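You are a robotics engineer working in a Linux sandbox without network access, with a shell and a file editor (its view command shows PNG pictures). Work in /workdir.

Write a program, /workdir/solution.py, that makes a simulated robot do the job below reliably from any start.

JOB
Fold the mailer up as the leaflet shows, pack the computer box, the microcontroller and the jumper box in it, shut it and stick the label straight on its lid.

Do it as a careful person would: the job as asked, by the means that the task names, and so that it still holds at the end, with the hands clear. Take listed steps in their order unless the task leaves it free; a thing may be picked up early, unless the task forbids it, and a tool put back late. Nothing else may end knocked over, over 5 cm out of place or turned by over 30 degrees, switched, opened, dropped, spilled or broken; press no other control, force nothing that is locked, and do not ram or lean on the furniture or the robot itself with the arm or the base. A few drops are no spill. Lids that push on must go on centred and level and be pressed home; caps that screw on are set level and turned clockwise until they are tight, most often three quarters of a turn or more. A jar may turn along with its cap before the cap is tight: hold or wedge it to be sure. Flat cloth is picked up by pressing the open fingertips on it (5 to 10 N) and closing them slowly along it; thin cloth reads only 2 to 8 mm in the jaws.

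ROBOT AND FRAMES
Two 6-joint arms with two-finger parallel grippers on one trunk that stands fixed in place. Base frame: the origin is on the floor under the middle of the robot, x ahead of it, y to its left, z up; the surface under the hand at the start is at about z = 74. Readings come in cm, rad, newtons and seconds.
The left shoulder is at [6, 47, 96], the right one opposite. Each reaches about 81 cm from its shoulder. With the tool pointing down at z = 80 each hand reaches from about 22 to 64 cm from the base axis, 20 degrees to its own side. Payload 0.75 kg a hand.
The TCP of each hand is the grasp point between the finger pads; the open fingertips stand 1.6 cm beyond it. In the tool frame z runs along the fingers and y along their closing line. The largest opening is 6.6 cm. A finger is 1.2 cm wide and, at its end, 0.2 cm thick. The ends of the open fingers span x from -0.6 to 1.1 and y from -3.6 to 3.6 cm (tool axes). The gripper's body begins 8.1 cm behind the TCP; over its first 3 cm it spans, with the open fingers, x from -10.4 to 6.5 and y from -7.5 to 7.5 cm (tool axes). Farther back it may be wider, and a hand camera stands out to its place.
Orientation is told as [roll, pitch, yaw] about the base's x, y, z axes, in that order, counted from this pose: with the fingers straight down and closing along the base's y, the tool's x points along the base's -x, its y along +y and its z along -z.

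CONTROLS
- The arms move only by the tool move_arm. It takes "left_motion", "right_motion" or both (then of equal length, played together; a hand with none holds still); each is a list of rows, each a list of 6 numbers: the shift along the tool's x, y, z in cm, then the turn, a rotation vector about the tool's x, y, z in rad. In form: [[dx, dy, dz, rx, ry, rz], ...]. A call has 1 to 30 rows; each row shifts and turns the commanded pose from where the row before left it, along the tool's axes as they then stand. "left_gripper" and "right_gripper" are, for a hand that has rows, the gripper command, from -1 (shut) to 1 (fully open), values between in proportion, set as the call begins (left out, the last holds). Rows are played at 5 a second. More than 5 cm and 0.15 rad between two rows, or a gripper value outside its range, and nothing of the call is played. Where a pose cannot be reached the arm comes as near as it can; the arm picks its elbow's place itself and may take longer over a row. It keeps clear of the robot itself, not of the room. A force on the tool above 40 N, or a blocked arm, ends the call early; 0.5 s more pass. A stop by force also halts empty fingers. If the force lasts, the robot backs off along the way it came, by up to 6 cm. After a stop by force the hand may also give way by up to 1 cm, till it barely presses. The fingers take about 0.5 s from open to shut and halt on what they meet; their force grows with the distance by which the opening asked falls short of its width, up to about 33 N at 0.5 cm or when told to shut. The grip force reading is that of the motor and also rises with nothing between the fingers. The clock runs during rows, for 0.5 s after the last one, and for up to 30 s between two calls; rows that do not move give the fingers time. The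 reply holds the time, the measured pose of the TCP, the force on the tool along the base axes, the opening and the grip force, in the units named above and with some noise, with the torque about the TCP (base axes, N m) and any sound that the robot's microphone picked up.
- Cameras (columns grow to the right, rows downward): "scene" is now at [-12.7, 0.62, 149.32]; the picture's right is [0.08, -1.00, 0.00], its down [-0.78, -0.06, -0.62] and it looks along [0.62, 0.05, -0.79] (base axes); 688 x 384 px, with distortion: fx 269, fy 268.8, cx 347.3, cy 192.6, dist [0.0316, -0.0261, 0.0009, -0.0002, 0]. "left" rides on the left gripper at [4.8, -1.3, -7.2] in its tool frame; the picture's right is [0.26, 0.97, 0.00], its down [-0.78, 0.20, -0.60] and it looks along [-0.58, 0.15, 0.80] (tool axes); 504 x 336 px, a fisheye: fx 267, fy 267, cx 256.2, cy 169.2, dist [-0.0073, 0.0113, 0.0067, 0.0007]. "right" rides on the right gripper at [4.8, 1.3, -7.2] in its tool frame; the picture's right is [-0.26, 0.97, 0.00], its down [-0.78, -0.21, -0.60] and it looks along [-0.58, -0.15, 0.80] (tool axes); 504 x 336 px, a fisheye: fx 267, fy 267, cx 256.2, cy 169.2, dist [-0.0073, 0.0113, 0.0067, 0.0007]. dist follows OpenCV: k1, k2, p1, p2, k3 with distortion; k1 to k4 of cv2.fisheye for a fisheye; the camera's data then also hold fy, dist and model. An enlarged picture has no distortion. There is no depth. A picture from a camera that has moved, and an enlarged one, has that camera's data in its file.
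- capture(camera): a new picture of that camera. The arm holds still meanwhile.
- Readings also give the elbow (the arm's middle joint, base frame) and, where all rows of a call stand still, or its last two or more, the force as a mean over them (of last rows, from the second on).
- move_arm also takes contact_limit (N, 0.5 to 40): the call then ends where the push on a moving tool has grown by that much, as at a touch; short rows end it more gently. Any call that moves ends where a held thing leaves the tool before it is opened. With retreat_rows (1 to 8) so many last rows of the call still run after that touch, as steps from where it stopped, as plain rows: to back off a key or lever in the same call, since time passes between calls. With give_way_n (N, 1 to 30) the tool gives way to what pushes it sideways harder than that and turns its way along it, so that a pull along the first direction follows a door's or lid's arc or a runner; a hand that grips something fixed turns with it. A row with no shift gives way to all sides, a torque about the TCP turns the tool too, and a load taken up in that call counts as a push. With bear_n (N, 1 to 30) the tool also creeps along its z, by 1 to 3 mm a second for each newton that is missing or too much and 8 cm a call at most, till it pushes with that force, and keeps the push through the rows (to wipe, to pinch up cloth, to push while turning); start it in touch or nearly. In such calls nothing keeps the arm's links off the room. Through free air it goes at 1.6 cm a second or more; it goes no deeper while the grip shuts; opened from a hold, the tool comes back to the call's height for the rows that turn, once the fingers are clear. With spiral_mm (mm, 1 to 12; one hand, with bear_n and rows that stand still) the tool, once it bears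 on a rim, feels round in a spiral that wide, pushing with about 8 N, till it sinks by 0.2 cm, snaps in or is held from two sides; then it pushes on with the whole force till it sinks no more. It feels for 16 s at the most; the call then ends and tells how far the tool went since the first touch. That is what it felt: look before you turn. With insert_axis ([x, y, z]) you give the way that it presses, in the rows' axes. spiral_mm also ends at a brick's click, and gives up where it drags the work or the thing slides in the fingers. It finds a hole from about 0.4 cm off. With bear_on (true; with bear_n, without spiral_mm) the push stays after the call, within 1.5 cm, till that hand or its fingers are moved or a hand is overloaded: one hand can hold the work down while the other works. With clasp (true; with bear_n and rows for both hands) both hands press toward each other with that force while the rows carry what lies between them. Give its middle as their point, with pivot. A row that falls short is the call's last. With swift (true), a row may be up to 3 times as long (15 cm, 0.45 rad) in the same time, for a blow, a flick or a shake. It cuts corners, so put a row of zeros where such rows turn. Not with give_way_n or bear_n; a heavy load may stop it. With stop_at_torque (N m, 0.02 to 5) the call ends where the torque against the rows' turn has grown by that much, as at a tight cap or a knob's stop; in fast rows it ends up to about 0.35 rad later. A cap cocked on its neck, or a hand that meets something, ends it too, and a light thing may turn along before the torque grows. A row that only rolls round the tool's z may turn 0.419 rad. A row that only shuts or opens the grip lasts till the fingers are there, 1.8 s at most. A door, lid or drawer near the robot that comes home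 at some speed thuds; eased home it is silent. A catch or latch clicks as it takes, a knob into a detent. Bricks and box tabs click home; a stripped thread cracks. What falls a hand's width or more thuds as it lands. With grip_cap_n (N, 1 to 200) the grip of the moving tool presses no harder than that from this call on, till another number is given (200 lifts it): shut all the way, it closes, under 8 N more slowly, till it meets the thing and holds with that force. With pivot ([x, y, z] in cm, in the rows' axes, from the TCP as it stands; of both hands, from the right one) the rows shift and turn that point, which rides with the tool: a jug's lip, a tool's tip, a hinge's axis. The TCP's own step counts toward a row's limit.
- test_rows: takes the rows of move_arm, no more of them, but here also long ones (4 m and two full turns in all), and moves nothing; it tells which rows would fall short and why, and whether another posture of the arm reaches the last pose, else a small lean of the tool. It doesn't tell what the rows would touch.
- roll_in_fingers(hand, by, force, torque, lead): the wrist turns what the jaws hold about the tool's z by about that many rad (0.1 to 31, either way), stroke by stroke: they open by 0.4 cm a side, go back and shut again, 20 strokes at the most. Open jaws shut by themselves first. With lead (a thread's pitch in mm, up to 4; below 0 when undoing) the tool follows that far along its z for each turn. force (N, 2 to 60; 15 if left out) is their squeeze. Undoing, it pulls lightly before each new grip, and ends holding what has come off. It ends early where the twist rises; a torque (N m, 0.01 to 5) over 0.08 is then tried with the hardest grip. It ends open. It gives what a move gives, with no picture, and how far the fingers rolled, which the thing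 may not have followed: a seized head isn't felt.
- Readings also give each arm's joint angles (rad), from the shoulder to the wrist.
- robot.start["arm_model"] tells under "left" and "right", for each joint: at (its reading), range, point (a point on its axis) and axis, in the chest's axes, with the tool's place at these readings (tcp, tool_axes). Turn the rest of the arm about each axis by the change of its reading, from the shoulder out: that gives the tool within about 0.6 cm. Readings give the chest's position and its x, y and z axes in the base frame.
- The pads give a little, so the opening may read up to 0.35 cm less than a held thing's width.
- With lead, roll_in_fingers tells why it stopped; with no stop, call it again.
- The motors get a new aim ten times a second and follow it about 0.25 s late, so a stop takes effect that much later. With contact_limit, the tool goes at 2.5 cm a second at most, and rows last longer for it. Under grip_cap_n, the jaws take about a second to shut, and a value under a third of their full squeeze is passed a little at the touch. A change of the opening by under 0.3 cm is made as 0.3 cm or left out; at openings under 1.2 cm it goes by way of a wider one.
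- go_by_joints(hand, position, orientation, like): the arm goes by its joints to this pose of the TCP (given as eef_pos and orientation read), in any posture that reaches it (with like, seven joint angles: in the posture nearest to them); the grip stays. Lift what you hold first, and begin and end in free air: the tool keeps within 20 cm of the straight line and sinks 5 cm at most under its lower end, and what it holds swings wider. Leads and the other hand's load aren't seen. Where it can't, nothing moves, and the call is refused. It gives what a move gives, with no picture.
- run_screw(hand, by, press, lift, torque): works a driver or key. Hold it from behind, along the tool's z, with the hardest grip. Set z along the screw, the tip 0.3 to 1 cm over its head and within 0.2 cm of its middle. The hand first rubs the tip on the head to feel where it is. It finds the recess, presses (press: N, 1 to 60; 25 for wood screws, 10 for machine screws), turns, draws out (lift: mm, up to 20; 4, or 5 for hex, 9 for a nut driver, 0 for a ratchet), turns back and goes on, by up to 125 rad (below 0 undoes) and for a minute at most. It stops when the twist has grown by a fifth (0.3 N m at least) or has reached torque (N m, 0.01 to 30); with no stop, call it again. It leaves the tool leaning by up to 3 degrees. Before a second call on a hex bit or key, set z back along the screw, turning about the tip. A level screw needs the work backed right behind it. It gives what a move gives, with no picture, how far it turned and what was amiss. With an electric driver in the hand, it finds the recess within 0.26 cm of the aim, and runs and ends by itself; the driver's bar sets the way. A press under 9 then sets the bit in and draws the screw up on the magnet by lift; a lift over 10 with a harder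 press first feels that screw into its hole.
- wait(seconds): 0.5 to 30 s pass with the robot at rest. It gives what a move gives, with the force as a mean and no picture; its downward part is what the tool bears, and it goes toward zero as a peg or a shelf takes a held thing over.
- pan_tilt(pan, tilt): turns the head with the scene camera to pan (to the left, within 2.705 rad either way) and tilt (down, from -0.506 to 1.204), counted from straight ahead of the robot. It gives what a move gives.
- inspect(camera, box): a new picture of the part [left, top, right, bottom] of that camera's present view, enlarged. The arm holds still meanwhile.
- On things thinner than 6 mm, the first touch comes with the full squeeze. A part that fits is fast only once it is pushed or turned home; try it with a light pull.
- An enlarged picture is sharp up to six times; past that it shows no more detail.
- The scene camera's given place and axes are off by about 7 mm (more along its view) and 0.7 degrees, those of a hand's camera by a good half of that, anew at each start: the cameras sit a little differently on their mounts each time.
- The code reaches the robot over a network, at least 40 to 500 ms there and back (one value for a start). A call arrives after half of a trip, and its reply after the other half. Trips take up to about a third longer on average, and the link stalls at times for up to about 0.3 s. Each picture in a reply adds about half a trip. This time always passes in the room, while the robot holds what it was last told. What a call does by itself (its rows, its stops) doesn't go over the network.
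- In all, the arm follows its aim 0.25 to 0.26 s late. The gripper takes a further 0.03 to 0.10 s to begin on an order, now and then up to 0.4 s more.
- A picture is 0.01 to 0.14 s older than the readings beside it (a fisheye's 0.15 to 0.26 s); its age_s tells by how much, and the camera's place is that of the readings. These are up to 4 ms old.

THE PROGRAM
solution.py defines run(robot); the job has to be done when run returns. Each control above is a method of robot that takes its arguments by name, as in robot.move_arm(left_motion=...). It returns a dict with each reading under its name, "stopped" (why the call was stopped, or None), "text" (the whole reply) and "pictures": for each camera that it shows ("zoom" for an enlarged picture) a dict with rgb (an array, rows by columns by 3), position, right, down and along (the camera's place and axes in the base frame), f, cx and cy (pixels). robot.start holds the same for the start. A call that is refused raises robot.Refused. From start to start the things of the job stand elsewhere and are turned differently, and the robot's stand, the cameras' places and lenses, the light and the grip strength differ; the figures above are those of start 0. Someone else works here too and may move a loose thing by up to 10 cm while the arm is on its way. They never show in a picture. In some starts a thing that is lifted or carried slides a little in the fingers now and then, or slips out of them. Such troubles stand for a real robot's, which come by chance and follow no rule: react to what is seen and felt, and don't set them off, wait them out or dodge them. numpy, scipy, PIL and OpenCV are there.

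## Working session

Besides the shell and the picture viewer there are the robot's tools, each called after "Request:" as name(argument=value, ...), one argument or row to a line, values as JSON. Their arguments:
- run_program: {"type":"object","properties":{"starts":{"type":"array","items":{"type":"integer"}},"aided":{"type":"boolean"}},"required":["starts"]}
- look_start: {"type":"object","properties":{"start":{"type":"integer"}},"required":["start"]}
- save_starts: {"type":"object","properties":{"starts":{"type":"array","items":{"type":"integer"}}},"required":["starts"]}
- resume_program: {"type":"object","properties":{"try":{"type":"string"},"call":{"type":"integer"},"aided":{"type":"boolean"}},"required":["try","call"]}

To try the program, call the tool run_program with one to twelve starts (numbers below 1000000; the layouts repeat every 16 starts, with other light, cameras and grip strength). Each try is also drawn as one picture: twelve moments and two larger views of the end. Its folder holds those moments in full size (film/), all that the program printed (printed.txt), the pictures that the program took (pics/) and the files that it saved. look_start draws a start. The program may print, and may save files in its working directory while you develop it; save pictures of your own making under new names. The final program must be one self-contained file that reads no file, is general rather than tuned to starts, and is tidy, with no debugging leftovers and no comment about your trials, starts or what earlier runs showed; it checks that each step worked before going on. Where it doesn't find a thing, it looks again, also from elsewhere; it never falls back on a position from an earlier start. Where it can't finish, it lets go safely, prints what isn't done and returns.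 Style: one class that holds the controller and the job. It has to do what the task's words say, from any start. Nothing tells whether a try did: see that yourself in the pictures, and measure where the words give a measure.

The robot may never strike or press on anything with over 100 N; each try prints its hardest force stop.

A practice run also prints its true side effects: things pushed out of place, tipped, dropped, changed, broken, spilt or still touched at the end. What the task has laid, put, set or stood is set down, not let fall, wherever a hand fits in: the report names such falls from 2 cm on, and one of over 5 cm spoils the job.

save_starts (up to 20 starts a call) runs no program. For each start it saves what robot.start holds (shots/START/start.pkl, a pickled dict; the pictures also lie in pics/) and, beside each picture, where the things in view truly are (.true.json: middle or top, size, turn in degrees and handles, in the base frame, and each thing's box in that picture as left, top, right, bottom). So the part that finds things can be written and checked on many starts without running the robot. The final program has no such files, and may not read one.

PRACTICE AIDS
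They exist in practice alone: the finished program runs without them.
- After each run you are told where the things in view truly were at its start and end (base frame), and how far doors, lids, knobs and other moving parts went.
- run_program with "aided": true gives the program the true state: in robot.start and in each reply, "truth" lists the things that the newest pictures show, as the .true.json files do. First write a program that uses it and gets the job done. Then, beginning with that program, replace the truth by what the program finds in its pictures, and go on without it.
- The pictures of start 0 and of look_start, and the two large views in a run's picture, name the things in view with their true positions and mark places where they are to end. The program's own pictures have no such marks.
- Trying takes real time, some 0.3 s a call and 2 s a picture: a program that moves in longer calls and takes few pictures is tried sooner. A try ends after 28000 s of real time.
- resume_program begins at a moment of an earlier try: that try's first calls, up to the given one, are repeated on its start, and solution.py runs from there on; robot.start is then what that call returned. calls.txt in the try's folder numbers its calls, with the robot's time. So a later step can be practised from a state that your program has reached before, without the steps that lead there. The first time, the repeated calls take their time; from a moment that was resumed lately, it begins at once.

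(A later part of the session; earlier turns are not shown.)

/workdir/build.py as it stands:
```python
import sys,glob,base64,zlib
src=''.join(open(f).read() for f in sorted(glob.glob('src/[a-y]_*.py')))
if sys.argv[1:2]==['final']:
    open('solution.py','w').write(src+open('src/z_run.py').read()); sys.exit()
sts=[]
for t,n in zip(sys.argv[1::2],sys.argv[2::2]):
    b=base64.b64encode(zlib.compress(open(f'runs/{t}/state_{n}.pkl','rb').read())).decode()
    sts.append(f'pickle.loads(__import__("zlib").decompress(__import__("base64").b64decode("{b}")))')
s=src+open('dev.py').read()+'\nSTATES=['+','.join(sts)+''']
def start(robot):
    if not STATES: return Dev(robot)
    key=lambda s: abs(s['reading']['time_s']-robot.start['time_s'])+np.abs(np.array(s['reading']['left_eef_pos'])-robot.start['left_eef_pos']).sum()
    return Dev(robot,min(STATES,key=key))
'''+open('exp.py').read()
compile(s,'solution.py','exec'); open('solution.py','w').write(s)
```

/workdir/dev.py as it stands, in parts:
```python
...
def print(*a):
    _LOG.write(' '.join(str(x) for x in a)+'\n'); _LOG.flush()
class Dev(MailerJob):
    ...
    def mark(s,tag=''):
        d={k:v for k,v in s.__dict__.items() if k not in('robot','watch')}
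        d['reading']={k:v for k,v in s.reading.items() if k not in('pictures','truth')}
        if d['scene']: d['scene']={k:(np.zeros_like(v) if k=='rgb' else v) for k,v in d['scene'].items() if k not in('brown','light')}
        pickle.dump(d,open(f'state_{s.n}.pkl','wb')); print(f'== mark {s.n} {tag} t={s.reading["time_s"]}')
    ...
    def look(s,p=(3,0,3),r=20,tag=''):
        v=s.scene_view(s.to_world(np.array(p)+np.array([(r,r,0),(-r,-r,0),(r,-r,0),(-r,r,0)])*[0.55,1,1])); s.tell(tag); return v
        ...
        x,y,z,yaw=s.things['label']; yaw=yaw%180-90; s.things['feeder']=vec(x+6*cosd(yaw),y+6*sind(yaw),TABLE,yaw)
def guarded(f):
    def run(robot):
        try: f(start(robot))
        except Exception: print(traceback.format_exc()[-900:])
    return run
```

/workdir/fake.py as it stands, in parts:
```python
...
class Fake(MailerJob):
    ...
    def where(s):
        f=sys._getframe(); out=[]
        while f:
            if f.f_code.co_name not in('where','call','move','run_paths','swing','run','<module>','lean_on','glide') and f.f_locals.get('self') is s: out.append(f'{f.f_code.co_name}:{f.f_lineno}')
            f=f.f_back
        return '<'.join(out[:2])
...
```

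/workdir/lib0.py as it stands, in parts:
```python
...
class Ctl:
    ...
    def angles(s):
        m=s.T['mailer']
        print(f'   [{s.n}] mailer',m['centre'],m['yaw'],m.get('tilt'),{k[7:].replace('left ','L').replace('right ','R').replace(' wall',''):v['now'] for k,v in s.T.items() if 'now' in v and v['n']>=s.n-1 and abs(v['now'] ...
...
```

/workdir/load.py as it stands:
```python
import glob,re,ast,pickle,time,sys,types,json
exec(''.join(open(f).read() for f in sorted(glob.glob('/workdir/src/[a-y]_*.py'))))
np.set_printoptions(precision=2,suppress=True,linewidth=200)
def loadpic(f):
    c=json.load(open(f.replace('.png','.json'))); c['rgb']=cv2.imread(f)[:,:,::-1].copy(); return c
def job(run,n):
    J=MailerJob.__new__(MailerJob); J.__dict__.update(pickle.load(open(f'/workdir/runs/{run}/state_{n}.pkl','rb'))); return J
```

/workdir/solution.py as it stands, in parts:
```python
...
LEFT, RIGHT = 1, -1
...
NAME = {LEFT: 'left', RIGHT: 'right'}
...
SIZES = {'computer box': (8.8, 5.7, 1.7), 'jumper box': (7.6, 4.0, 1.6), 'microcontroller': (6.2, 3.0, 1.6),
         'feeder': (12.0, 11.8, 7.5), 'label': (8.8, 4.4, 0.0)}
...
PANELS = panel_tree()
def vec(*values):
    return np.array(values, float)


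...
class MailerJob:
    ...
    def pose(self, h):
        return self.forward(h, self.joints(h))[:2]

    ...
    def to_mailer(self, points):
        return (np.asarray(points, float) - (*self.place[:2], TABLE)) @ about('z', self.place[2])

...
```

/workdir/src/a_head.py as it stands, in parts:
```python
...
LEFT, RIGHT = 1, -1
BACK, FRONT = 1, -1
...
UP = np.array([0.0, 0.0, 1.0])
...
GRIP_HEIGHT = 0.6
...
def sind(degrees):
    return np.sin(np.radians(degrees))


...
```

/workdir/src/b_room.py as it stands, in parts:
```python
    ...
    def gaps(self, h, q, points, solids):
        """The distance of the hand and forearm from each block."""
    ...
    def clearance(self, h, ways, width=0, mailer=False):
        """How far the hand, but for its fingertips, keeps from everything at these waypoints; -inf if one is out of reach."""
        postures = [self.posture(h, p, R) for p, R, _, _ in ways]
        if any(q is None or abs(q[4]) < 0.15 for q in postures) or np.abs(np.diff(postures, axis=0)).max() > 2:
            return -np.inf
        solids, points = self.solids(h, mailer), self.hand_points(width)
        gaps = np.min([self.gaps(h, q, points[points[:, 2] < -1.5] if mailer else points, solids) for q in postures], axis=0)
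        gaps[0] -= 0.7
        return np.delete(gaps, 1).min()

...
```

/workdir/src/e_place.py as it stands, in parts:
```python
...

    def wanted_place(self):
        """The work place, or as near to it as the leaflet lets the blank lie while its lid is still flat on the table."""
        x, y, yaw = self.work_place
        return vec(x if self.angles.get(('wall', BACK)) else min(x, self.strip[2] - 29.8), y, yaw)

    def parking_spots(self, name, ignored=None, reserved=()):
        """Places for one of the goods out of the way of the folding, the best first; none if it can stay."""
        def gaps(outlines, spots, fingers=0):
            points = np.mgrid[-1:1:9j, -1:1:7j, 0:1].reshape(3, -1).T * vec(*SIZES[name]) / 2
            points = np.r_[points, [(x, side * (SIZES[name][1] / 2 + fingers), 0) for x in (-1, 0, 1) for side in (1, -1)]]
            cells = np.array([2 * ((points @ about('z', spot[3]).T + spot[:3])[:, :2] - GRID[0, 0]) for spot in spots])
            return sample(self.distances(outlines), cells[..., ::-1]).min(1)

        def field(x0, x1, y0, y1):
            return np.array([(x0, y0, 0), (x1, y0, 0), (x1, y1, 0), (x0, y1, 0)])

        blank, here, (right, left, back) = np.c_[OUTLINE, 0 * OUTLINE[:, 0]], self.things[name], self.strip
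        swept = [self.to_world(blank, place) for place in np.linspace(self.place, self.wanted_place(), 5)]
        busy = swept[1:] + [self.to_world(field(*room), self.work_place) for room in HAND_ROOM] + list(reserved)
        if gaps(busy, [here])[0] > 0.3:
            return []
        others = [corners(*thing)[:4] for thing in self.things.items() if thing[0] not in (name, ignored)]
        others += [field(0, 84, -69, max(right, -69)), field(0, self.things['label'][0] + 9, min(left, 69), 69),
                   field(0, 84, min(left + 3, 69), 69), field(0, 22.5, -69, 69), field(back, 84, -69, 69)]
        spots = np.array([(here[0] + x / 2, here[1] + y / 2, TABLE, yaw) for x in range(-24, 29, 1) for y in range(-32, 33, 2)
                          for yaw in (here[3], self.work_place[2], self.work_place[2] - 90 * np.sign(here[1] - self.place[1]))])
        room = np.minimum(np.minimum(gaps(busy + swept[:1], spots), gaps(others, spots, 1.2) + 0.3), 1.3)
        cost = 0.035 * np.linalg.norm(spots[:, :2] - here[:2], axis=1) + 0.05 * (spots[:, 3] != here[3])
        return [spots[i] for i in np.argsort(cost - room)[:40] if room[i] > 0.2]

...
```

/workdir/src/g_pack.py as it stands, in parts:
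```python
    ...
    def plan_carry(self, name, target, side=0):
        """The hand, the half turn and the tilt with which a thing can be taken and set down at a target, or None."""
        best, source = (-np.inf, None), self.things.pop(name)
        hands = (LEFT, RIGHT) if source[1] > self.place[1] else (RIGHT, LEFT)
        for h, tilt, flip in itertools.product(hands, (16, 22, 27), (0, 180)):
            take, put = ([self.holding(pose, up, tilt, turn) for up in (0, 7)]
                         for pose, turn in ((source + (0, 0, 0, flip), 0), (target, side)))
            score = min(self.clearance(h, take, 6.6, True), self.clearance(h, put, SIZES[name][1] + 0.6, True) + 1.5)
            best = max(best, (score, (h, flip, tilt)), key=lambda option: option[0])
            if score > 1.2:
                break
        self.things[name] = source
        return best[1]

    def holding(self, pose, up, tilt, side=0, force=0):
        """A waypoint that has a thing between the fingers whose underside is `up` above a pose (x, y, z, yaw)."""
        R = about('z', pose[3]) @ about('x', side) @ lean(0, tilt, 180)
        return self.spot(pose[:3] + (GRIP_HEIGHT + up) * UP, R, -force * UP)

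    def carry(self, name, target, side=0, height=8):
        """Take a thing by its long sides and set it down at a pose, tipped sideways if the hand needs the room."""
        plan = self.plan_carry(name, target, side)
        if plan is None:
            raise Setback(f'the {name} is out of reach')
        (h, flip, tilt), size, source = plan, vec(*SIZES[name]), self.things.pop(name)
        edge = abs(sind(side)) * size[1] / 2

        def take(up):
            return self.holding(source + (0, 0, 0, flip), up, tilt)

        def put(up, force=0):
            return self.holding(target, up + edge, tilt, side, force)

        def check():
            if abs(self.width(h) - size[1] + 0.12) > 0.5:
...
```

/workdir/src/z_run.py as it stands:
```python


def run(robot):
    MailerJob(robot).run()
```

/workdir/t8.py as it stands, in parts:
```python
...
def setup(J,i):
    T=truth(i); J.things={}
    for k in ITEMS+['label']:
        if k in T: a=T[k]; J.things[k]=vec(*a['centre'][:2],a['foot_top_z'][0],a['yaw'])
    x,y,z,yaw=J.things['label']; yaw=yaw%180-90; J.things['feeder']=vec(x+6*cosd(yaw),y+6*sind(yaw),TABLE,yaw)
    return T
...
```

```bash
cd /workdir; python3 - <<'E'
s=open('dev.py').read()
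s=s.replace("if k not in('brown','light')}","if k!='maps'}|{'maps':{}}")
s=s.replace("def guarded(f):",'''    # full-flow logging
    crutch=True
    def true_state(s):
        ang={}
        for p in PANELS:
            if p=='base': continue
            if p=='lid': k='lid'
            elif p=='tuck': k='tuck flap'
            elif p[0]=='wall': k=('back' if p[1]==1 else 'front')+' wall'
            elif p[0]=='ear': k=NAME[p[2]]+(' back' if p[1]==1 else ' front')+' ear'
            else: k=NAME[p[1]]+' '+dict(outer='outer wall',inner='inner wall',top='wall top',wing='lid wing')[p[0]]
            a=s.T.get('mailer '+k)
            if a and a['n']>=s.n: ang[p]=a['now']
        m=s.T.get('mailer')
        return (vec(*m['centre'][:2],(m['yaw']+270)%360-180) if m and m['n']>=s.n else None),ang
    @staticmethod
    def short(p): return p if isinstance(p,str) else p[0][:3]+''.join({1:'B',-1:'F'}[v] if (p[0] in('wall','ear') and i==0) else {1:'L',-1:'R'}[v] for i,v in enumerate(p[1:]))
    def keep(s,kind,**d):
        with open('seen.pkl','ab') as f: pickle.dump(dict(d,kind=kind,n=s.n,scene_error=s.scene_error,levels=s.card_levels,T={k:v for k,v in s.T.items() if v['n']>=s.n}),f)
    def fit_mailer(s,cam,doubtful):
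        t0=time.process_time(); place,angles,share=super().fit_mailer(cam,doubtful); tp,ta=s.true_state()
        s.keep('mailer',place=s.place,angles=dict(s.angles),doubtful=doubtful,tp=tp,ta=ta)
        bad={s.short(p):(round(angles.get(p,0)),round(v)) for p,v in ta.items() if p in doubtful or abs(v-angles.get(p,0))>7}
        err=None if tp is None else (place-tp).round(1)
        print(f'  [{s.n}] locate {place.round(1)} err {err} share {share:.2f}',' '.join(f'{k}:{a}/{b}' for k,(a,b) in bad.items()))
        if s.crutch and tp is not None:
            if (np.abs(err)>(0.7,0.7,3)).any() or share<0.55: print('     BAD place'); place,share=tp,0.9
            for p in doubtful:
                if p in ta and abs(ta[p]-angles[p])>15: print('     BAD angle',s.short(p)); angles[p]=ta[p]
        return place,angles,share
    def fit_thing(s,cam,name,pose,*a):
        r=super().fit_thing(cam,name,pose,*a); t=s.T.get(name); t=t if t and t['n']>=s.n else None
        s.keep('thing',name=name,pose=pose,cam={k:v for k,v in cam.items() if k not in('rgb','maps')})
        err=None if r is None or not t else vec(*(r[:2]-t['centre'][:2]),(r[3]-t['yaw']+90)%180-90).round(1)
        print(f'  [{s.n}] {name} {"hand" if cam["fisheye"] else "scene"} {None if r is None else r[[0,1,3]].round(1)} err {err}')
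        if s.crutch and t and (r is None or (np.abs(err)>(0.5,0.5,5)).any()):
            print('     BAD thing',t['centre'],t['yaw'],t['tilt'])
            if t['tilt']<10 and abs(t['foot_top_z'][0]-pose[2])<0.6 and np.linalg.norm(t['centre'][:2]-pose[:2])<3: r=vec(*t['centre'][:2],pose[2],pose[3]+(t['yaw']-pose[3]+90)%180-90)
        return r
    def is_packed(s,name):
        r=super().is_packed(name); t=s.T.get(name); s.keep('packed',name=name,place=s.place)
        print(f'  [{s.n}] packed {name} {r}',t and t['n']>=s.n and (s.to_mailer(t['centre']).round(1),round(t['yaw']-s.place[2]),t['tilt'])); return r
    def see_held_label(s):
        s.keep('held0',pose=s.pose(RIGHT)); r=super().see_held_label(); t=s.T.get('label'); s.keep('held',pose=s.pose(RIGHT))
        print(f'  [{s.n}] held label {r}',s.label_grip.round(2),t and (s.to_mailer(t['centre']).round(2),round(t['yaw']+90-s.place[2],1),t['tilt'],t['n'])); return r
    def solve_calibration(s,*a):
        r=super().solve_calibration(*a); m=s.T.get('mailer'); print(f'  [{s.n}] calibration {r:.2f}',s.place.round(1),m and (m['centre'][:2],(m['yaw']+270)%360-180)); return r
    def choose_work_place(s):
        super().choose_work_place(); print('  strip',vec(*s.strip),'work',s.work_place.round(1))
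    def clear_hands(s):
        e=sys.exc_info()[1]
        if e: print('     at',' < '.join(f'{f.name}:{f.lineno}' for f in traceback.extract_tb(e.__traceback__)[::-1][:4]))
        if s.T: s.look(tag='setback')
        super().clear_hands()
    def persist(s,step,*a,**k):
        s.mark(f'{step.__name__} {a} cpu={time.process_time():.0f}'); return super().persist(step,*a,**k)
    def steps(s): return super().steps()[s.x.get('first',0):s.x.get('last',99)]
    def go(s,first=0,last=99):
        s.x.update(first=first,last=last); s.run(); s.mark('end')
for _n in('shift_mailer','lift_ear','raise_wall','fold_ear','raise_side','right_walls','roll_side','seat_side','carry','fold_wing','crease_tuck','shut_lid','peel_label','lay_label'):
    def _f(s,*a,_n=_n,**k):
        n=s.n; r=getattr(MailerJob,_n)(s,*a,**k); print(f'  [{n}-{s.n}] {_n}',*[np.round(x,1) if not isinstance(x,str) else x for x in a],'' if r is None else f'-> {np.round(r,2)}'); return r
    setattr(Dev,_n,_f)
def guarded(f):''')
s=s.replace("f.f_locals.get('self') is s","f.f_locals.get('self') is s")
open('dev.py','w').write(s)
E
cat > exp.py <<'E'
@guarded
def run(c):
    c.go()
E
python3 build.py; python3 -m pyflakes solution.py 2>/dev/null | head
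cat > t24.py <<'E'
# dry run of the whole job with ideal arms and perfect sight
from fake import *
from t8 import setup
from multiprocessing import Pool
class Dry(Fake):
    robot=types.SimpleNamespace(Refused=KeyError)
    def calibrate(s): pass
    def find(s,name): s.things[name]=s.true[name]; return s.true[name]
    def find_strip(s): pass
    def locate(s,d=None): pass
    def hand_view(s,h): return None
    def fit_thing(s,cam,name,pose): return pose
    def is_packed(s,n): return n in s.inside
    def see_held_label(s): return True
    def label_is_on(s): return True
    def carry(s,name,target,side=0,height=8):
        s.held=SIZES[name][1]-0.1; super().carry(name,target,side,height); s.held=0.3; s.true[name]=target
        if height==8: s.inside.add(name)
    def shift_mailer(s): super().shift_mailer(); s.place=s.wanted_place()
    def persist(s,step,*a):
        try: step(*a)
        except Setback as e: s.notes.append(f'SETBACK {step.__name__} {a} {e}')
def one(i):
    c=Dry(); T=setup(c,i); c.true=dict(c.things); c.angles={}; c.inside=set(); c.table={}; c.lim=0
    m=T['mailer']; c.place=vec(*m['centre'][:2],(m['yaw']+270)%360-180); L=c.things['label']; c.strip=(L[1]-8,L[1]+51,L[0]+22)
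    t=time.time(); c.run(); return f'{i}: calls {c.n} rows {c.rows} {time.time()-t:.0f}s\n   '+'\n   '.join(dict.fromkeys(c.notes))
if __name__=='__main__':
    with Pool(2) as p: print(*p.map(one,map(int,sys.argv[1:])),sep='\n')
E
OMP_NUM_THREADS=1 python3 t24.py 0 1 2>&1 | cut -c1-200
```

```text
The job is done.
The job is done.
0: calls 290 rows 2258 54s
   lift_ear:1026<stand_wall:1467 h-1 [('deck', -0.0)]
   pin:536<raise_wall:1037 h-1 [('deck', -0.2)]
   unpin:545<raise_wall:1065 h-1 [('deck', -0.0)]
   unpin:547<raise_wall:1065 h-1 [('deck', -0.3)]
   raise_side:1121<fold_side:1492 h1 [('hand', -0.4)]
   roll_side:1170<fold_side:1498 h1 [('hand', -0.1)]
   roll_side:1170<fold_side:1498 h1 [('hand', -0.5)]
   roll_side:1172<fold_side:1498 h1 [('hand', -0.4)]
   roll_side:1173<fold_side:1498 h1 [('hand', -0.4)]
   roll_side:1175<fold_side:1498 h1 [('hand', -0.7)]
   roll_side:1176<fold_side:1498 h1 [('hand', -0.6)]
   roll_side:1180<fold_side:1498 h1 [('hand', -0.4)]
   raise_side:1121<fold_side:1492 h-1 [('hand', -0.4)]
   travel:508<right_walls:1136 h-1 [('deck', -0.3)]
   roll_side:1170<fold_side:1498 h-1 [('hand', -0.1)]
   roll_side:1170<fold_side:1498 h-1 [('hand', -0.5)]
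   roll_side:1172<fold_side:1498 h-1 [('hand', -0.4)]
   roll_side:1173<fold_side:1498 h-1 [('hand', -0.4)]
   roll_side:1175<fold_side:1498 h-1 [('hand', -0.7)]
   roll_side:1176<fold_side:1498 h-1 [('hand', -0.6)]
   roll_side:1180<fold_side:1498 h-1 [('hand', -0.4)]
   SETBACK pack ('jumper box',) the jumper box is out of reach
   pin:536<hold_goods:1268 h-1 [('deck', -0.0)]
   lay_label:1404<stick_label:1544 h-1 [('deck', -0.0)]
1: calls 282 rows 2156 32s
   pin:536<raise_wall:1037 h-1 [('deck', -0.5)]
   SETBACK stand_wall (1,) the left hand cannot reach [45.4  3.5 74.8]
   travel:508<fold_ear:1101 h1 [('frames', -0.8)]
   fold_ear:1102<fold_side:1484 h1 [('frames', -0.8)]
   raise_side:1120<fold_side:1492 h1 [('frames', -0.1)]
   raise_side:1121<fold_side:1492 h1 [('hand', -0.4)]
   roll_side:1160<fold_side:1498 h1 [('frames', -0.2)]
   roll_side:1170<fold_side:1498 h1 [('hand', -0.1)]
   roll_side:1170<fold_side:1498 h1 [('hand', -0.5)]
   roll_side:1172<fold_side:1498 h1 [('hand', -0.4)]
   roll_side:1173<fold_side:1498 h1 [('hand', -0.4)]
   roll_side:1175<fold_side:1498 h1 [('hand', -0.7)]
   roll_side:1176<fold_side:1498 h1 [('hand', -0.6)]
   roll_side:1180<fold_side:1498 h1 [('hand', -0.4)]
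   travel:508<fold_ear:1101 h-1 [('table', -1.0), ("('outer', -1)", -0.1), ("('inner', -1)", -0.1)]
   fold_ear:1102<fold_side:1484 h-1 [('table', -1.0)]
   fold_ear:1103<fold_side:1484 h-1 [('table', -0.0)]
   raise_side:1121<fold_side:1492 h-1 [('hand', -0.4)]
   roll_side:1170<fold_side:1498 h-1 [('hand', -0.1)]
   roll_side:1170<fold_side:1498 h-1 [('hand', -0.5)]
   roll_side:1172<fold_side:1498 h-1 [('hand', -0.4)]
   roll_side:1173<fold_side:1498 h-1 [('hand', -0.4)]
   roll_side:1175<fold_side:1498 h-1 [('hand', -0.7)]
   roll_side:1176<fold_side:1498 h-1 [('hand', -0.6)]
   roll_side:1180<fold_side:1498 h-1 [('hand', -0.4)]
   travel:508<fold_wing:1304 h1 [('table', -1.6), ('frames', -0.8)]
   fold_wing:1305<turn_wing_in:1519 h1 [('table', -1.6), ('frames', -0.8)]
   SETBACK turn_wing_in (1,) the left hand cannot reach [51.3 -2.4 77.5]
   travel:508<park:524 h1 [("('wing', 1)", -0.1)]
   travel:508<fold_wing:1304 h-1 [('feeder', -3.4), ('table', -1.6)]
   fold_wing:1305<turn_wing_in:1519 h-1 [('feeder', -3.4), ('table', -1.6)]
   fold_wing:1306<turn_wing_in:1519 h-1 [('feeder', -3.2), ('label', -1.0), ('table', -0.6)]
   fold_wing:1308<turn_wing_in:1519 h-1 [('feeder', -2.6), ('label', -0.1)]
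   travel:508<park:524 h-1 [('feeder', -0.7)]
   SETBACK shut () the left hand cannot reach [62.5  3.  74.5]
```

```bash
cd /workdir; python3 - <<'E'
p='src/e_place.py'; s=open(p).read()
a=s.index('    def wanted_place('); b=s.index('    def parking_spots(')
s=s[:a]+'''    def wanted_place(self):
        """The work place, adjusted to the left hand's reach and to the room that the mailer takes up at present."""
        x, y, yaw = self.work_place
        if not self.angles.get(('wall', BACK)):
            return vec(min(33.4, self.strip[2] - 29.8), max(y, -4.4), yaw)
        return vec(x, max(y, -1) if self.angles.get(('top', LEFT), 0) > 75 else y, yaw)

'''+s[b:]
open(p,'w').write(s)
p='src/g_pack.py'; s=open(p).read()
s=s.replace('''        for h, tilt, flip in itertools.product(hands, (16, 22, 27), (0, 180)):
            take, put = ([self.holding(pose, up, tilt, turn) for up in (0, 7)]
                         for pose, turn in ((source + (0, 0, 0, flip), 0), (target, side)))
''','''        for askew, h, tilt, flip in itertools.product((0, 12, -12, 22, -22), hands, (16, 22, 27), (0, 180)):
            take, put = ([self.holding(name, pose, up, tilt, turn) for up in (0, 7)]
                         for pose, turn in ((source + (0, 0, 0, flip), askew), (target, side)))
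''').replace("(score, (h, flip, tilt))","(score - abs(askew) / 20, (h, flip, tilt, askew))").replace("            if score > 1.2:\n","            if best[0] > 1.2 - abs(askew) / 20:\n").replace("The hand, the half turn and the tilt with","The hand, the half turn and the two tilts with")
s=s.replace("def holding(self, pose, up,","def holding(self, name, pose, up,").replace('''whose underside is `up` above a pose (x, y, z, yaw)."""''','''whose lowest edge is `up` above a pose (x, y, z, yaw)."""''')
s=s.replace("(GRIP_HEIGHT + up) * UP, R","(GRIP_HEIGHT + up + abs(sind(side)) * SIZES[name][1] / 2) * UP, R")
s=s.replace("(h, flip, tilt), size","(h, flip, tilt, askew), size").replace("        edge = abs(sind(side)) * size[1] / 2\n","").replace("self.holding(source + (0, 0, 0, flip), up, tilt)","self.holding(name, source + (0, 0, 0, flip), up, tilt, askew)").replace("self.holding(target, up + edge, tilt, side, force)","self.holding(name, target, up, tilt, side, force)")
open(p,'w').write(s)
p='t24.py'; s=open(p).read()
s=s.replace("dict.fromkeys(c.notes))","dict.fromkeys(n for n in c.notes if 'SETBACK' in n or 'reach' in n or 'jump' in n or min([float(v) for v in re.findall(r\", (-?\\d+\\.\\d)\\)\",n)])<-0.75))")
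open(p,'w').write(s)
E
OMP_NUM_THREADS=1 python3 t24.py 0 1 2 5 7 8 10 12 13 14 2>&1 | grep -v 'job is done' | cut -c1-200
```

```text
0: calls 311 rows 2404 61s
   
1: calls 329 rows 2531 69s
   
2: calls 311 rows 2408 62s
   fold_ear:1105<fold_side:1485 h-1 [] jump 0.35
   roll_side:1162<fold_side:1499 h-1 [] jump 0.37
   carry:1250<pack:1512 h-1 [('deck', -1.0)]
   carry:1251<pack:1512 h-1 [('deck', -1.1)]
   carry:1252<pack:1512 h-1 [('deck', -1.0)]
5: calls 323 rows 2479 66s
   carry:1250<move_aside:1458 h-1 [('deck', -1.0)]
   carry:1251<move_aside:1458 h-1 [('deck', -1.0)]
   carry:1252<move_aside:1458 h-1 [('deck', -1.0)]
   carry:1253<move_aside:1458 h-1 [('deck', -0.9)]
   roll_side:1162<fold_side:1499 h-1 [] jump 0.37
7: calls 322 rows 2472 62s
   pin:535<lift_ear:1027 h-1 [('deck', -0.9)]
   pin:536<lift_ear:1027 h-1 [('deck', -1.2)]
   lift_ear:1028<stand_wall:1468 h-1 [('deck', -1.4)]
   unpin:545<lift_ear:1031 h-1 [('deck', -1.2)]
   fold_ear:1105<fold_side:1485 h-1 [] jump 0.35
   roll_side:1162<fold_side:1499 h-1 [] jump 0.38
   carry:1250<pack:1512 h-1 [('deck', -1.0)]
   carry:1251<pack:1512 h-1 [('deck', -1.2)]
   carry:1252<pack:1512 h-1 [('deck', -1.0)]
8: calls 314 rows 2433 54s
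   carry:1250<move_aside:1458 h-1 [('deck', -0.8)]
   carry:1251<move_aside:1458 h-1 [('deck', -0.9)]
   carry:1252<move_aside:1458 h-1 [('deck', -0.9)]
10: calls 302 rows 2376 58s
   shift_mailer:988<settle:1004 h-1 [('deck', -1.9)]
   shift_mailer:993<settle:1004 h-1 [('deck', -1.2)]
   fold_ear:1105<fold_side:1485 h-1 [] jump 0.35
   roll_side:1162<fold_side:1499 h-1 [] jump 0.38
12: calls 323 rows 2521 55s
   
13: calls 305 rows 2435 52s
   fold_ear:1105<fold_side:1485 h-1 [] jump 0.35
   roll_side:1162<fold_side:1499 h-1 [] jump 0.38
   carry:1250<pack:1512 h-1 [('deck', -1.0)]
   carry:1251<pack:1512 h-1 [('deck', -1.1)]
   carry:1252<pack:1512 h-1 [('deck', -1.0)]
14: calls 315 rows 2418 49s
   roll_side:1162<fold_side:1499 h-1 [] jump 0.41
   carry:1242<pack:1512 h1 [('deck', -1.0)]
   carry:1243<pack:1512 h1 [('deck', -1.0)]
   pin:536<hold_goods:1269 h-1 [('deck', -1.3)]
   unpin:545<turn_wing_in:1522 h-1 [('deck', -0.8)]
```

```bash
cd /workdir; python3 - <<'E'
p='src/b_room.py'; s=open(p).read()
s=s.replace('''        gaps[0] -= 0.7
''','''        deck = [column[:1] for column in solids]
        gaps[0] = min(gaps[0], *(self.gaps(h, q - self.offset[h], points, deck)[0] for q in postures)) - 0.7
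''')
open(p,'w').write(s)
E
python3 build.py
```

```text
(no output)
```

Request:
run_program(
  starts=[0,1,5,14],
  aided=true,
)

```text
start 0: the program ran to its end; ended at 208 s after 118 calls; force stops 0; side effects: none; picture: runs/073_start0/film.png
truly, at the start (base frame, cm): mailer middle [29.5, -3.5, 74.1], turned -97.0 degrees; computer box middle [44.5, 16.0, 74.8], turned -68.0 degrees; mailer inside top [29.9, -3.6, 74.3], turned -97.0 degrees; microcontroller middle [27.9, -30.6, 74.8], turned -17.0 degrees; jumper box middle [59.0, 16.8, 74.8], turned -118.0 degrees; label middle [41.1, -26.2, 81.6], turned -89.0 degrees; mailer left outer wall middle [31.1, 8.4, 74.1], turned to -0.0 degrees (shut 90.0, open 0.0); mailer left wall top middle [31.5, 11.9, 74.1], turned to 0.0 degrees (shut 90.0, open 0.0); mailer left inner wall middle [31.9, 15.3, 74.1], turned to 0.0 degrees (shut 90.0, open 0.0); mailer left back ear middle [39.5, 6.3, 74.1], turned to 0.0 degrees (shut 90.0, open 0.0); mailer left front ear middle [22.3, 8.5, 74.1], turned to -0.0 degrees (shut 90.0, open 0.0); mailer back wall middle [38.3, -4.6, 74.1], turned to -0.0 degrees (shut 90.0, open 0.0); mailer left lid wing middle [48.2, 4.2, 74.1], turned to 0.0 degrees (shut 90.0, open 0.0); mailer front wall middle [20.8, -2.4, 74.1], turned to 0.0 degrees (shut 90.0, open 0.0); mailer right outer wall middle [28.0, -15.4, 74.1], turned to -0.0 degrees (shut 90.0, open 0.0); mailer lid middle [46.9, -5.7, 74.1], turned to -0.0 degrees (shut 90.0, open 0.0)
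truly, at the end (base frame, cm): mailer middle [32.5, -1.3, 74.1], turned -103.0 degrees; computer box middle [51.1, 15.9, 74.8], turned -71.0 degrees; mailer inside top [32.9, -1.4, 74.3], turned -103.0 degrees; microcontroller middle [27.9, -30.6, 74.8], turned -17.0 degrees; jumper box middle [59.5, 20.8, 74.8], turned -96.0 degrees; label middle [41.1, -26.2, 81.6], turned -89.0 degrees; mailer right inner wall middle [28.1, -19.7, 74.2], turned to -0.2 degrees (shut 90.0, open 0.0); mailer right wall top middle [28.9, -16.4, 74.2], turned to 0.5 degrees (shut 90.0, open 0.0); mailer left lid wing middle [41.4, 6.8, 85.9], turned to 0.1 degrees (shut 90.0, open 0.0); mailer left back ear middle [40.8, 8.0, 77.2], turned to 1.2 degrees (shut 90.0, open 0.0); mailer right outer wall middle [29.7, -13.0, 74.2], turned to 0.1 degrees (shut 90.0, open 0.0); mailer left inner wall middle [36.9, 17.0, 74.4], turned to 1.1 degrees (shut 90.0, open 0.0); mailer right back ear middle [36.1, -13.5, 77.1], turned to -8.9 degrees (shut 90.0, open 0.0); mailer left wall top middle [36.1, 13.7, 74.2], turned to 1.1 degrees (shut 90.0, open 0.0); mailer left outer wall middle [35.3, 10.3, 74.2], turned to 0.5 degrees (shut 90.0, open 0.0); mailer right lid wing middle [36.8, -12.7, 85.9], turned to -1.2 degrees (shut 90.0, open 0.0)
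truly, parts that move: mailer left outer wall turns from 90 (shut) to 0 (open) degrees: -0 at the start, -0 to 2.5 on the way, 0.5 at the end; mailer left wall top turns from 90 (shut) to 0 (open) degrees: 0 at the start, 0 to 1.9 on the way, 1.1 at the end; mailer left inner wall turns from 90 (shut) to 0 (open) degrees: 0 at the start, 0 to 1.2 on the way, 1.1 at the end; mailer left back ear turns from 90 (shut) to 0 (open) degrees: 0 at the start, -26.1 to 48.3 on the way, 1.2 at the end; mailer left front ear turns from 90 (shut) to 0 (open) degrees: -0 at the start, -0 to 51.3 on the way, 22.5 at the end; mailer back wall turns from 90 (shut) to 0 (open) degrees: -0 at the start, -0 to 109.6 on the way, 84.7 at the end; mailer left lid wing turns from 90 (shut) to 0 (open) degrees: 0 at the start, 0 to 0.1 on the way, 0.1 at the end; mailer front wall turns from 90 (shut) to 0 (open) degrees: 0 at the start, 0 to 0.1 on the way, 0.1 at the end

start 1: the program ran to its end; ended at 301 s after 169 calls; force stops 0; side effects: none; picture: runs/073_start1/film.png
truly, at the start (base frame, cm): mailer middle [34.2, -3.4, 74.1], turned -108.0 degrees; computer box middle [50.5, 10.4, 74.8], turned -82.0 degrees; mailer inside top [34.6, -3.5, 74.3], turned -108.0 degrees; microcontroller middle [40.4, -33.8, 74.8], turned -27.0 degrees; jumper box middle [60.7, 13.7, 74.8], turned 8.0 degrees; label middle [48.8, -32.9, 81.6], turned -89.0 degrees; mailer right back ear middle [39.2, -16.5, 74.1], turned to -0.0 degrees (shut 90.0, open 0.0); mailer left outer wall middle [37.9, 8.0, 74.1], turned to 0.0 degrees (shut 90.0, open 0.0); mailer right wall top middle [29.6, -18.2, 74.2], turned to 0.0 degrees (shut 90.0, open 0.0); mailer right inner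 wall middle [28.5, -21.4, 74.2], turned to 0.0 degrees (shut 90.0, open 0.0); mailer left front ear middle [29.3, 9.7, 74.1], turned to -0.0 degrees (shut 90.0, open 0.0); mailer left wall top middle [38.9, 11.4, 74.1], turned to 0.0 degrees (shut 90.0, open 0.0); mailer right outer wall middle [30.6, -14.8, 74.2], turned to 0.0 degrees (shut 90.0, open 0.0); mailer left inner wall middle [40.0, 14.6, 74.1], turned to 0.0 degrees (shut 90.0, open 0.0); mailer right lid wing middle [47.9, -18.2, 74.1], turned to 0.0 degrees (shut 90.0, open 0.0); mailer left back ear middle [45.8, 4.5, 74.2], turned to 0.0 degrees (shut 90.0, open 0.0)
truly, at the end (base frame, cm): mailer middle [33.3, -4.3, 74.1], turned -101.0 degrees; computer box middle [51.5, 13.0, 74.8], turned -82.0 degrees; mailer inside top [33.7, -4.4, 74.3], turned -101.0 degrees; microcontroller middle [40.5, -36.0, 74.8], turned -27.0 degrees; jumper box middle [60.7, 13.7, 74.8], turned 8.0 degrees; label middle [48.8, -32.9, 81.6], turned -89.0 degrees; mailer right inner wall middle [29.6, -22.9, 74.2], turned to -0.2 degrees (shut 90.0, open 0.0); mailer left lid wing middle [41.9, 4.2, 85.9], turned to 0.1 degrees (shut 90.0, open 0.0); mailer right wall top middle [30.2, -19.5, 74.2], turned to 0.1 degrees (shut 90.0, open 0.0); mailer left back ear middle [41.4, 5.3, 77.1], turned to -2.4 degrees (shut 90.0, open 0.0); mailer right outer wall middle [30.9, -16.1, 74.2], turned to 0.1 degrees (shut 90.0, open 0.0); mailer left inner wall middle [37.0, 14.2, 74.4], turned to 0.8 degrees (shut 90.0, open 0.0); mailer left wall top middle [36.3, 10.9, 74.2], turned to 1.1 degrees (shut 90.0, open 0.0); mailer right back ear middle [37.3, -16.3, 77.1], turned to -8.6 degrees (shut 90.0, open 0.0); mailer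 left outer wall middle [35.6, 7.4, 74.2], turned to 0.6 degrees (shut 90.0, open 0.0); mailer right front ear middle [22.6, -13.4, 74.2], turned to 1.0 degrees (shut 90.0, open 0.0)
truly, parts that move: mailer right back ear turns from 90 (shut) to 0 (open) degrees: -0 at the start, -20.5 to 0.1 on the way, -8.6 at the end; mailer left outer wall turns from 90 (shut) to 0 (open) degrees: 0 at the start, 0 to 2.5 on the way, 0.6 at the end; mailer right wall top turns from 90 (shut) to 0 (open) degrees: 0 at the start, 0 to 0.3 on the way, 0.1 at the end; mailer right inner wall turns from 90 (shut) to 0 (open) degrees: 0 at the start, -0.2 to 0 on the way, -0.2 at the end; mailer left front ear turns from 90 (shut) to 0 (open) degrees: -0 at the start, -0 to 52.7 on the way, 23 at the end; mailer left wall top turns from 90 (shut) to 0 (open) degrees: 0 at the start, 0 to 1.5 on the way, 1.1 at the end; mailer right outer wall turns from 90 (shut) to 0 (open) degrees: 0 at the start, -0.3 to 0.8 on the way, 0.1 at the end; mailer left inner wall turns from 90 (shut) to 0 (open) degrees: 0 at the start, 0 to 0.8 on the way, 0.8 at the end

start 5: the program ran to its end; ended at 238 s after 146 calls; force stops 0; side effects: none; picture: runs/073_start5/film.png
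truly, at the start (base frame, cm): mailer middle [27.0, 8.5, 74.1], turned -99.0 degrees; computer box middle [45.9, 25.5, 74.8], turned -110.0 degrees; mailer inside top [27.4, 8.5, 74.3], turned -99.0 degrees; microcontroller middle [31.9, -17.9, 74.8], turned 122.0 degrees; jumper box middle [56.3, 22.4, 74.8], turned 139.0 degrees; label middle [41.7, -18.4, 81.6], turned -89.0 degrees; mailer right back ear middle [33.9, -3.7, 74.1], turned to 0.0 degrees (shut 90.0, open 0.0); mailer right lid wing middle [42.8, -4.0, 74.1], turned to 0.0 degrees (shut 90.0, open 0.0); mailer right wall top middle [24.7, -6.8, 74.1], turned to 0.0 degrees (shut 90.0, open 0.0); mailer right outer wall middle [25.2, -3.3, 74.1], turned to -0.0 degrees (shut 90.0, open 0.0); mailer right inner wall middle [24.2, -10.2, 74.1], turned to 0.0 degrees (shut 90.0, open 0.0); label feeder middle [47.8, -18.3, 77.7], turned -89.0 degrees; mailer back wall middle [35.8, 7.2, 74.1], turned to -0.0 degrees (shut 90.0, open 0.0); mailer left outer wall middle [28.9, 20.4, 74.1], turned to -0.0 degrees (shut 90.0, open 0.0); mailer left back ear middle [37.3, 18.1, 74.1], turned to 0.0 degrees (shut 90.0, open 0.0); mailer lid middle [44.3, 5.9, 74.1], turned to -0.0 degrees (shut 90.0, open 0.0)
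truly, at the end (base frame, cm): mailer middle [31.8, 8.8, 74.1], turned -106.0 degrees; computer box middle [50.1, 28.8, 74.8], turned 174.0 degrees; mailer inside top [32.2, 8.7, 74.3], turned -106.0 degrees; microcontroller middle [31.9, -20.2, 74.8], turned 174.0 degrees; jumper box middle [59.7, 28.2, 74.8], turned 84.0 degrees; label middle [41.7, -18.4, 81.6], turned -89.0 degrees; mailer right inner wall middle [26.7, -9.5, 74.2], turned to -0.2 degrees (shut 90.0, open 0.0); mailer left lid wing middle [40.9, 16.6, 85.9], turned to 0.1 degrees (shut 90.0, open 0.0); mailer right wall top middle [27.6, -6.2, 74.2], turned to 0.2 degrees (shut 90.0, open 0.0); mailer left back ear middle [40.3, 17.8, 77.2], turned to 2.5 degrees (shut 90.0, open 0.0); mailer left inner wall middle [36.9, 27.0, 74.4], turned to 0.7 degrees (shut 90.0, open 0.0); mailer left wall top middle [35.9, 23.7, 74.2], turned to 1.0 degrees (shut 90.0, open 0.0); mailer right outer wall middle [28.6, -2.8, 74.2], turned to 0.1 degrees (shut 90.0, open 0.0); mailer right back ear middle [35.0, -3.5, 77.1], turned to -9.8 degrees (shut 90.0, open 0.0); mailer left outer wall middle [35.0, 20.3, 74.2], turned to 0.6 degrees (shut 90.0, open 0.0); mailer right lid wing middle [36.1, -2.8, 85.9], turned to -13.1 degrees (shut 90.0, open 0.0)
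truly, parts that move: mailer right back ear turns from 90 (shut) to 0 (open) degrees: 0 at the start, -9.8 to 0.1 on the way, -9.8 at the end; mailer right lid wing turns from 90 (shut) to 0 (open) degrees: 0 at the start, -13.2 to 0.1 on the way, -13.1 at the end; mailer right wall top turns from 90 (shut) to 0 (open) degrees: 0 at the start, 0 to 0.3 on the way, 0.2 at the end; mailer right outer wall turns from 90 (shut) to 0 (open) degrees: -0 at the start, -0.4 to 0.8 on the way, 0.1 at the end; mailer right inner wall turns from 90 (shut) to 0 (open) degrees: 0 at the start, -0.2 to 0 on the way, -0.2 at the end; mailer back wall turns from 90 (shut) to 0 (open) degrees: -0 at the start, -0 to 145.8 on the way, 85.2 at the end; mailer left outer wall turns from 90 (shut) to 0 (open) degrees: -0 at the start, -0 to 2.6 on the way, 0.6 at the end; mailer left back ear turns from 90 (shut) to 0 (open) degrees: 0 at the start, -27.1 to 50.4 on the way, 2.5 at the end

start 14: the program ran to its end; ended at 246 s after 129 calls; force stops 0; side effects: none; picture: runs/073_start14/film.png
truly, at the start (base frame, cm): mailer middle [29.9, 13.1, 74.1], turned -86.0 degrees; computer box middle [43.2, 32.3, 74.8], turned -84.0 degrees; mailer inside top [30.3, 13.1, 74.3], turned -86.0 degrees; microcontroller middle [25.3, -14.7, 74.8], turned 156.0 degrees; jumper box middle [59.2, 36.2, 74.8], turned 134.0 degrees; label middle [41.2, -11.2, 81.6], turned -90.0 degrees; mailer right inner wall middle [31.1, -5.8, 74.1], turned to 0.0 degrees (shut 90.0, open 0.0); mailer right wall top middle [30.9, -2.4, 74.1], turned to 0.0 degrees (shut 90.0, open 0.0); mailer right outer wall middle [30.7, 1.1, 74.1], turned to -0.0 degrees (shut 90.0, open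 0.0); mailer right front ear middle [22.0, 1.5, 74.1], turned to -0.0 degrees (shut 90.0, open 0.0); mailer right back ear middle [39.3, 2.7, 74.1], turned to 0.0 degrees (shut 90.0, open 0.0); label feeder middle [47.3, -11.2, 77.7], turned -90.0 degrees; brown spacer sheet middle [44.5, 47.0, 75.4], turned -91.0 degrees; mailer left lid wing middle [46.6, 24.3, 74.1], turned to 0.0 degrees (shut 90.0, open 0.0); sheet rest middle [39.0, 47.0, 74.6], turned -90.0 degrees; mailer left back ear middle [37.7, 24.6, 74.1], turned to 0.0 degrees (shut 90.0, open 0.0)
truly, at the end (base frame, cm): mailer middle [32.3, 13.0, 74.2], turned -101.0 degrees; computer box middle [50.1, 33.0, 74.8], turned -6.0 degrees; mailer inside top [32.7, 12.9, 74.3], turned -101.0 degrees; microcontroller middle [25.3, -14.7, 74.8], turned 156.0 degrees; jumper box middle [59.0, 27.6, 74.8], turned 85.0 degrees; label middle [41.2, -11.2, 81.6], turned -90.0 degrees; mailer right inner wall middle [28.7, -5.6, 74.2], turned to 0.1 degrees (shut 90.0, open 0.0); mailer left lid wing middle [40.8, 21.5, 85.9], turned to 0.1 degrees (shut 90.0, open 0.0); mailer right wall top middle [29.3, -2.2, 74.2], turned to 0.4 degrees (shut 90.0, open 0.0); mailer left back ear middle [40.1, 22.7, 77.2], turned to 2.6 degrees (shut 90.0, open 0.0); mailer right outer wall middle [30.0, 1.2, 74.2], turned to -0.1 degrees (shut 90.0, open 0.0); mailer right back ear middle [36.4, 1.0, 77.1], turned to -9.2 degrees (shut 90.0, open 0.0); mailer left inner wall middle [35.9, 31.5, 74.4], turned to 1.1 degrees (shut 90.0, open 0.0); mailer left wall top middle [35.2, 28.2, 74.2], turned to 1.2 degrees (shut 90.0, open 0.0); mailer left outer wall middle [34.6, 24.8, 74.2], turned to 0.6 degrees (shut 90.0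, open 0.0); mailer right lid wing middle [37.7, 1.8, 85.9], turned to -18.6 degrees (shut 90.0, open 0.0)
truly, parts that move: mailer right inner wall turns from 90 (shut) to 0 (open) degrees: 0 at the start, 0 to 0.1 on the way, 0.1 at the end; mailer right wall top turns from 90 (shut) to 0 (open) degrees: 0 at the start, 0 to 0.4 on the way, 0.4 at the end; mailer right outer wall turns from 90 (shut) to 0 (open) degrees: -0 at the start, -0.1 to 0.9 on the way, -0.1 at the end; mailer right front ear turns from 90 (shut) to 0 (open) degrees: -0 at the start, -0 to 1.4 on the way, 1.2 at the end; mailer right back ear turns from 90 (shut) to 0 (open) degrees: 0 at the start, -21.5 to 0.1 on the way, -9.2 at the end; mailer left lid wing turns from 90 (shut) to 0 (open) degrees: 0 at the start, 0 to 0.2 on the way, 0.1 at the end; mailer left back ear turns from 90 (shut) to 0 (open) degrees: 0 at the start, -26.7 to 50.8 on the way, 2.6 at the end; mailer left wall top turns from 90 (shut) to 0 (open) degrees: 0 at the start, 0 to 1.3 on the way, 1.2 at the end
```

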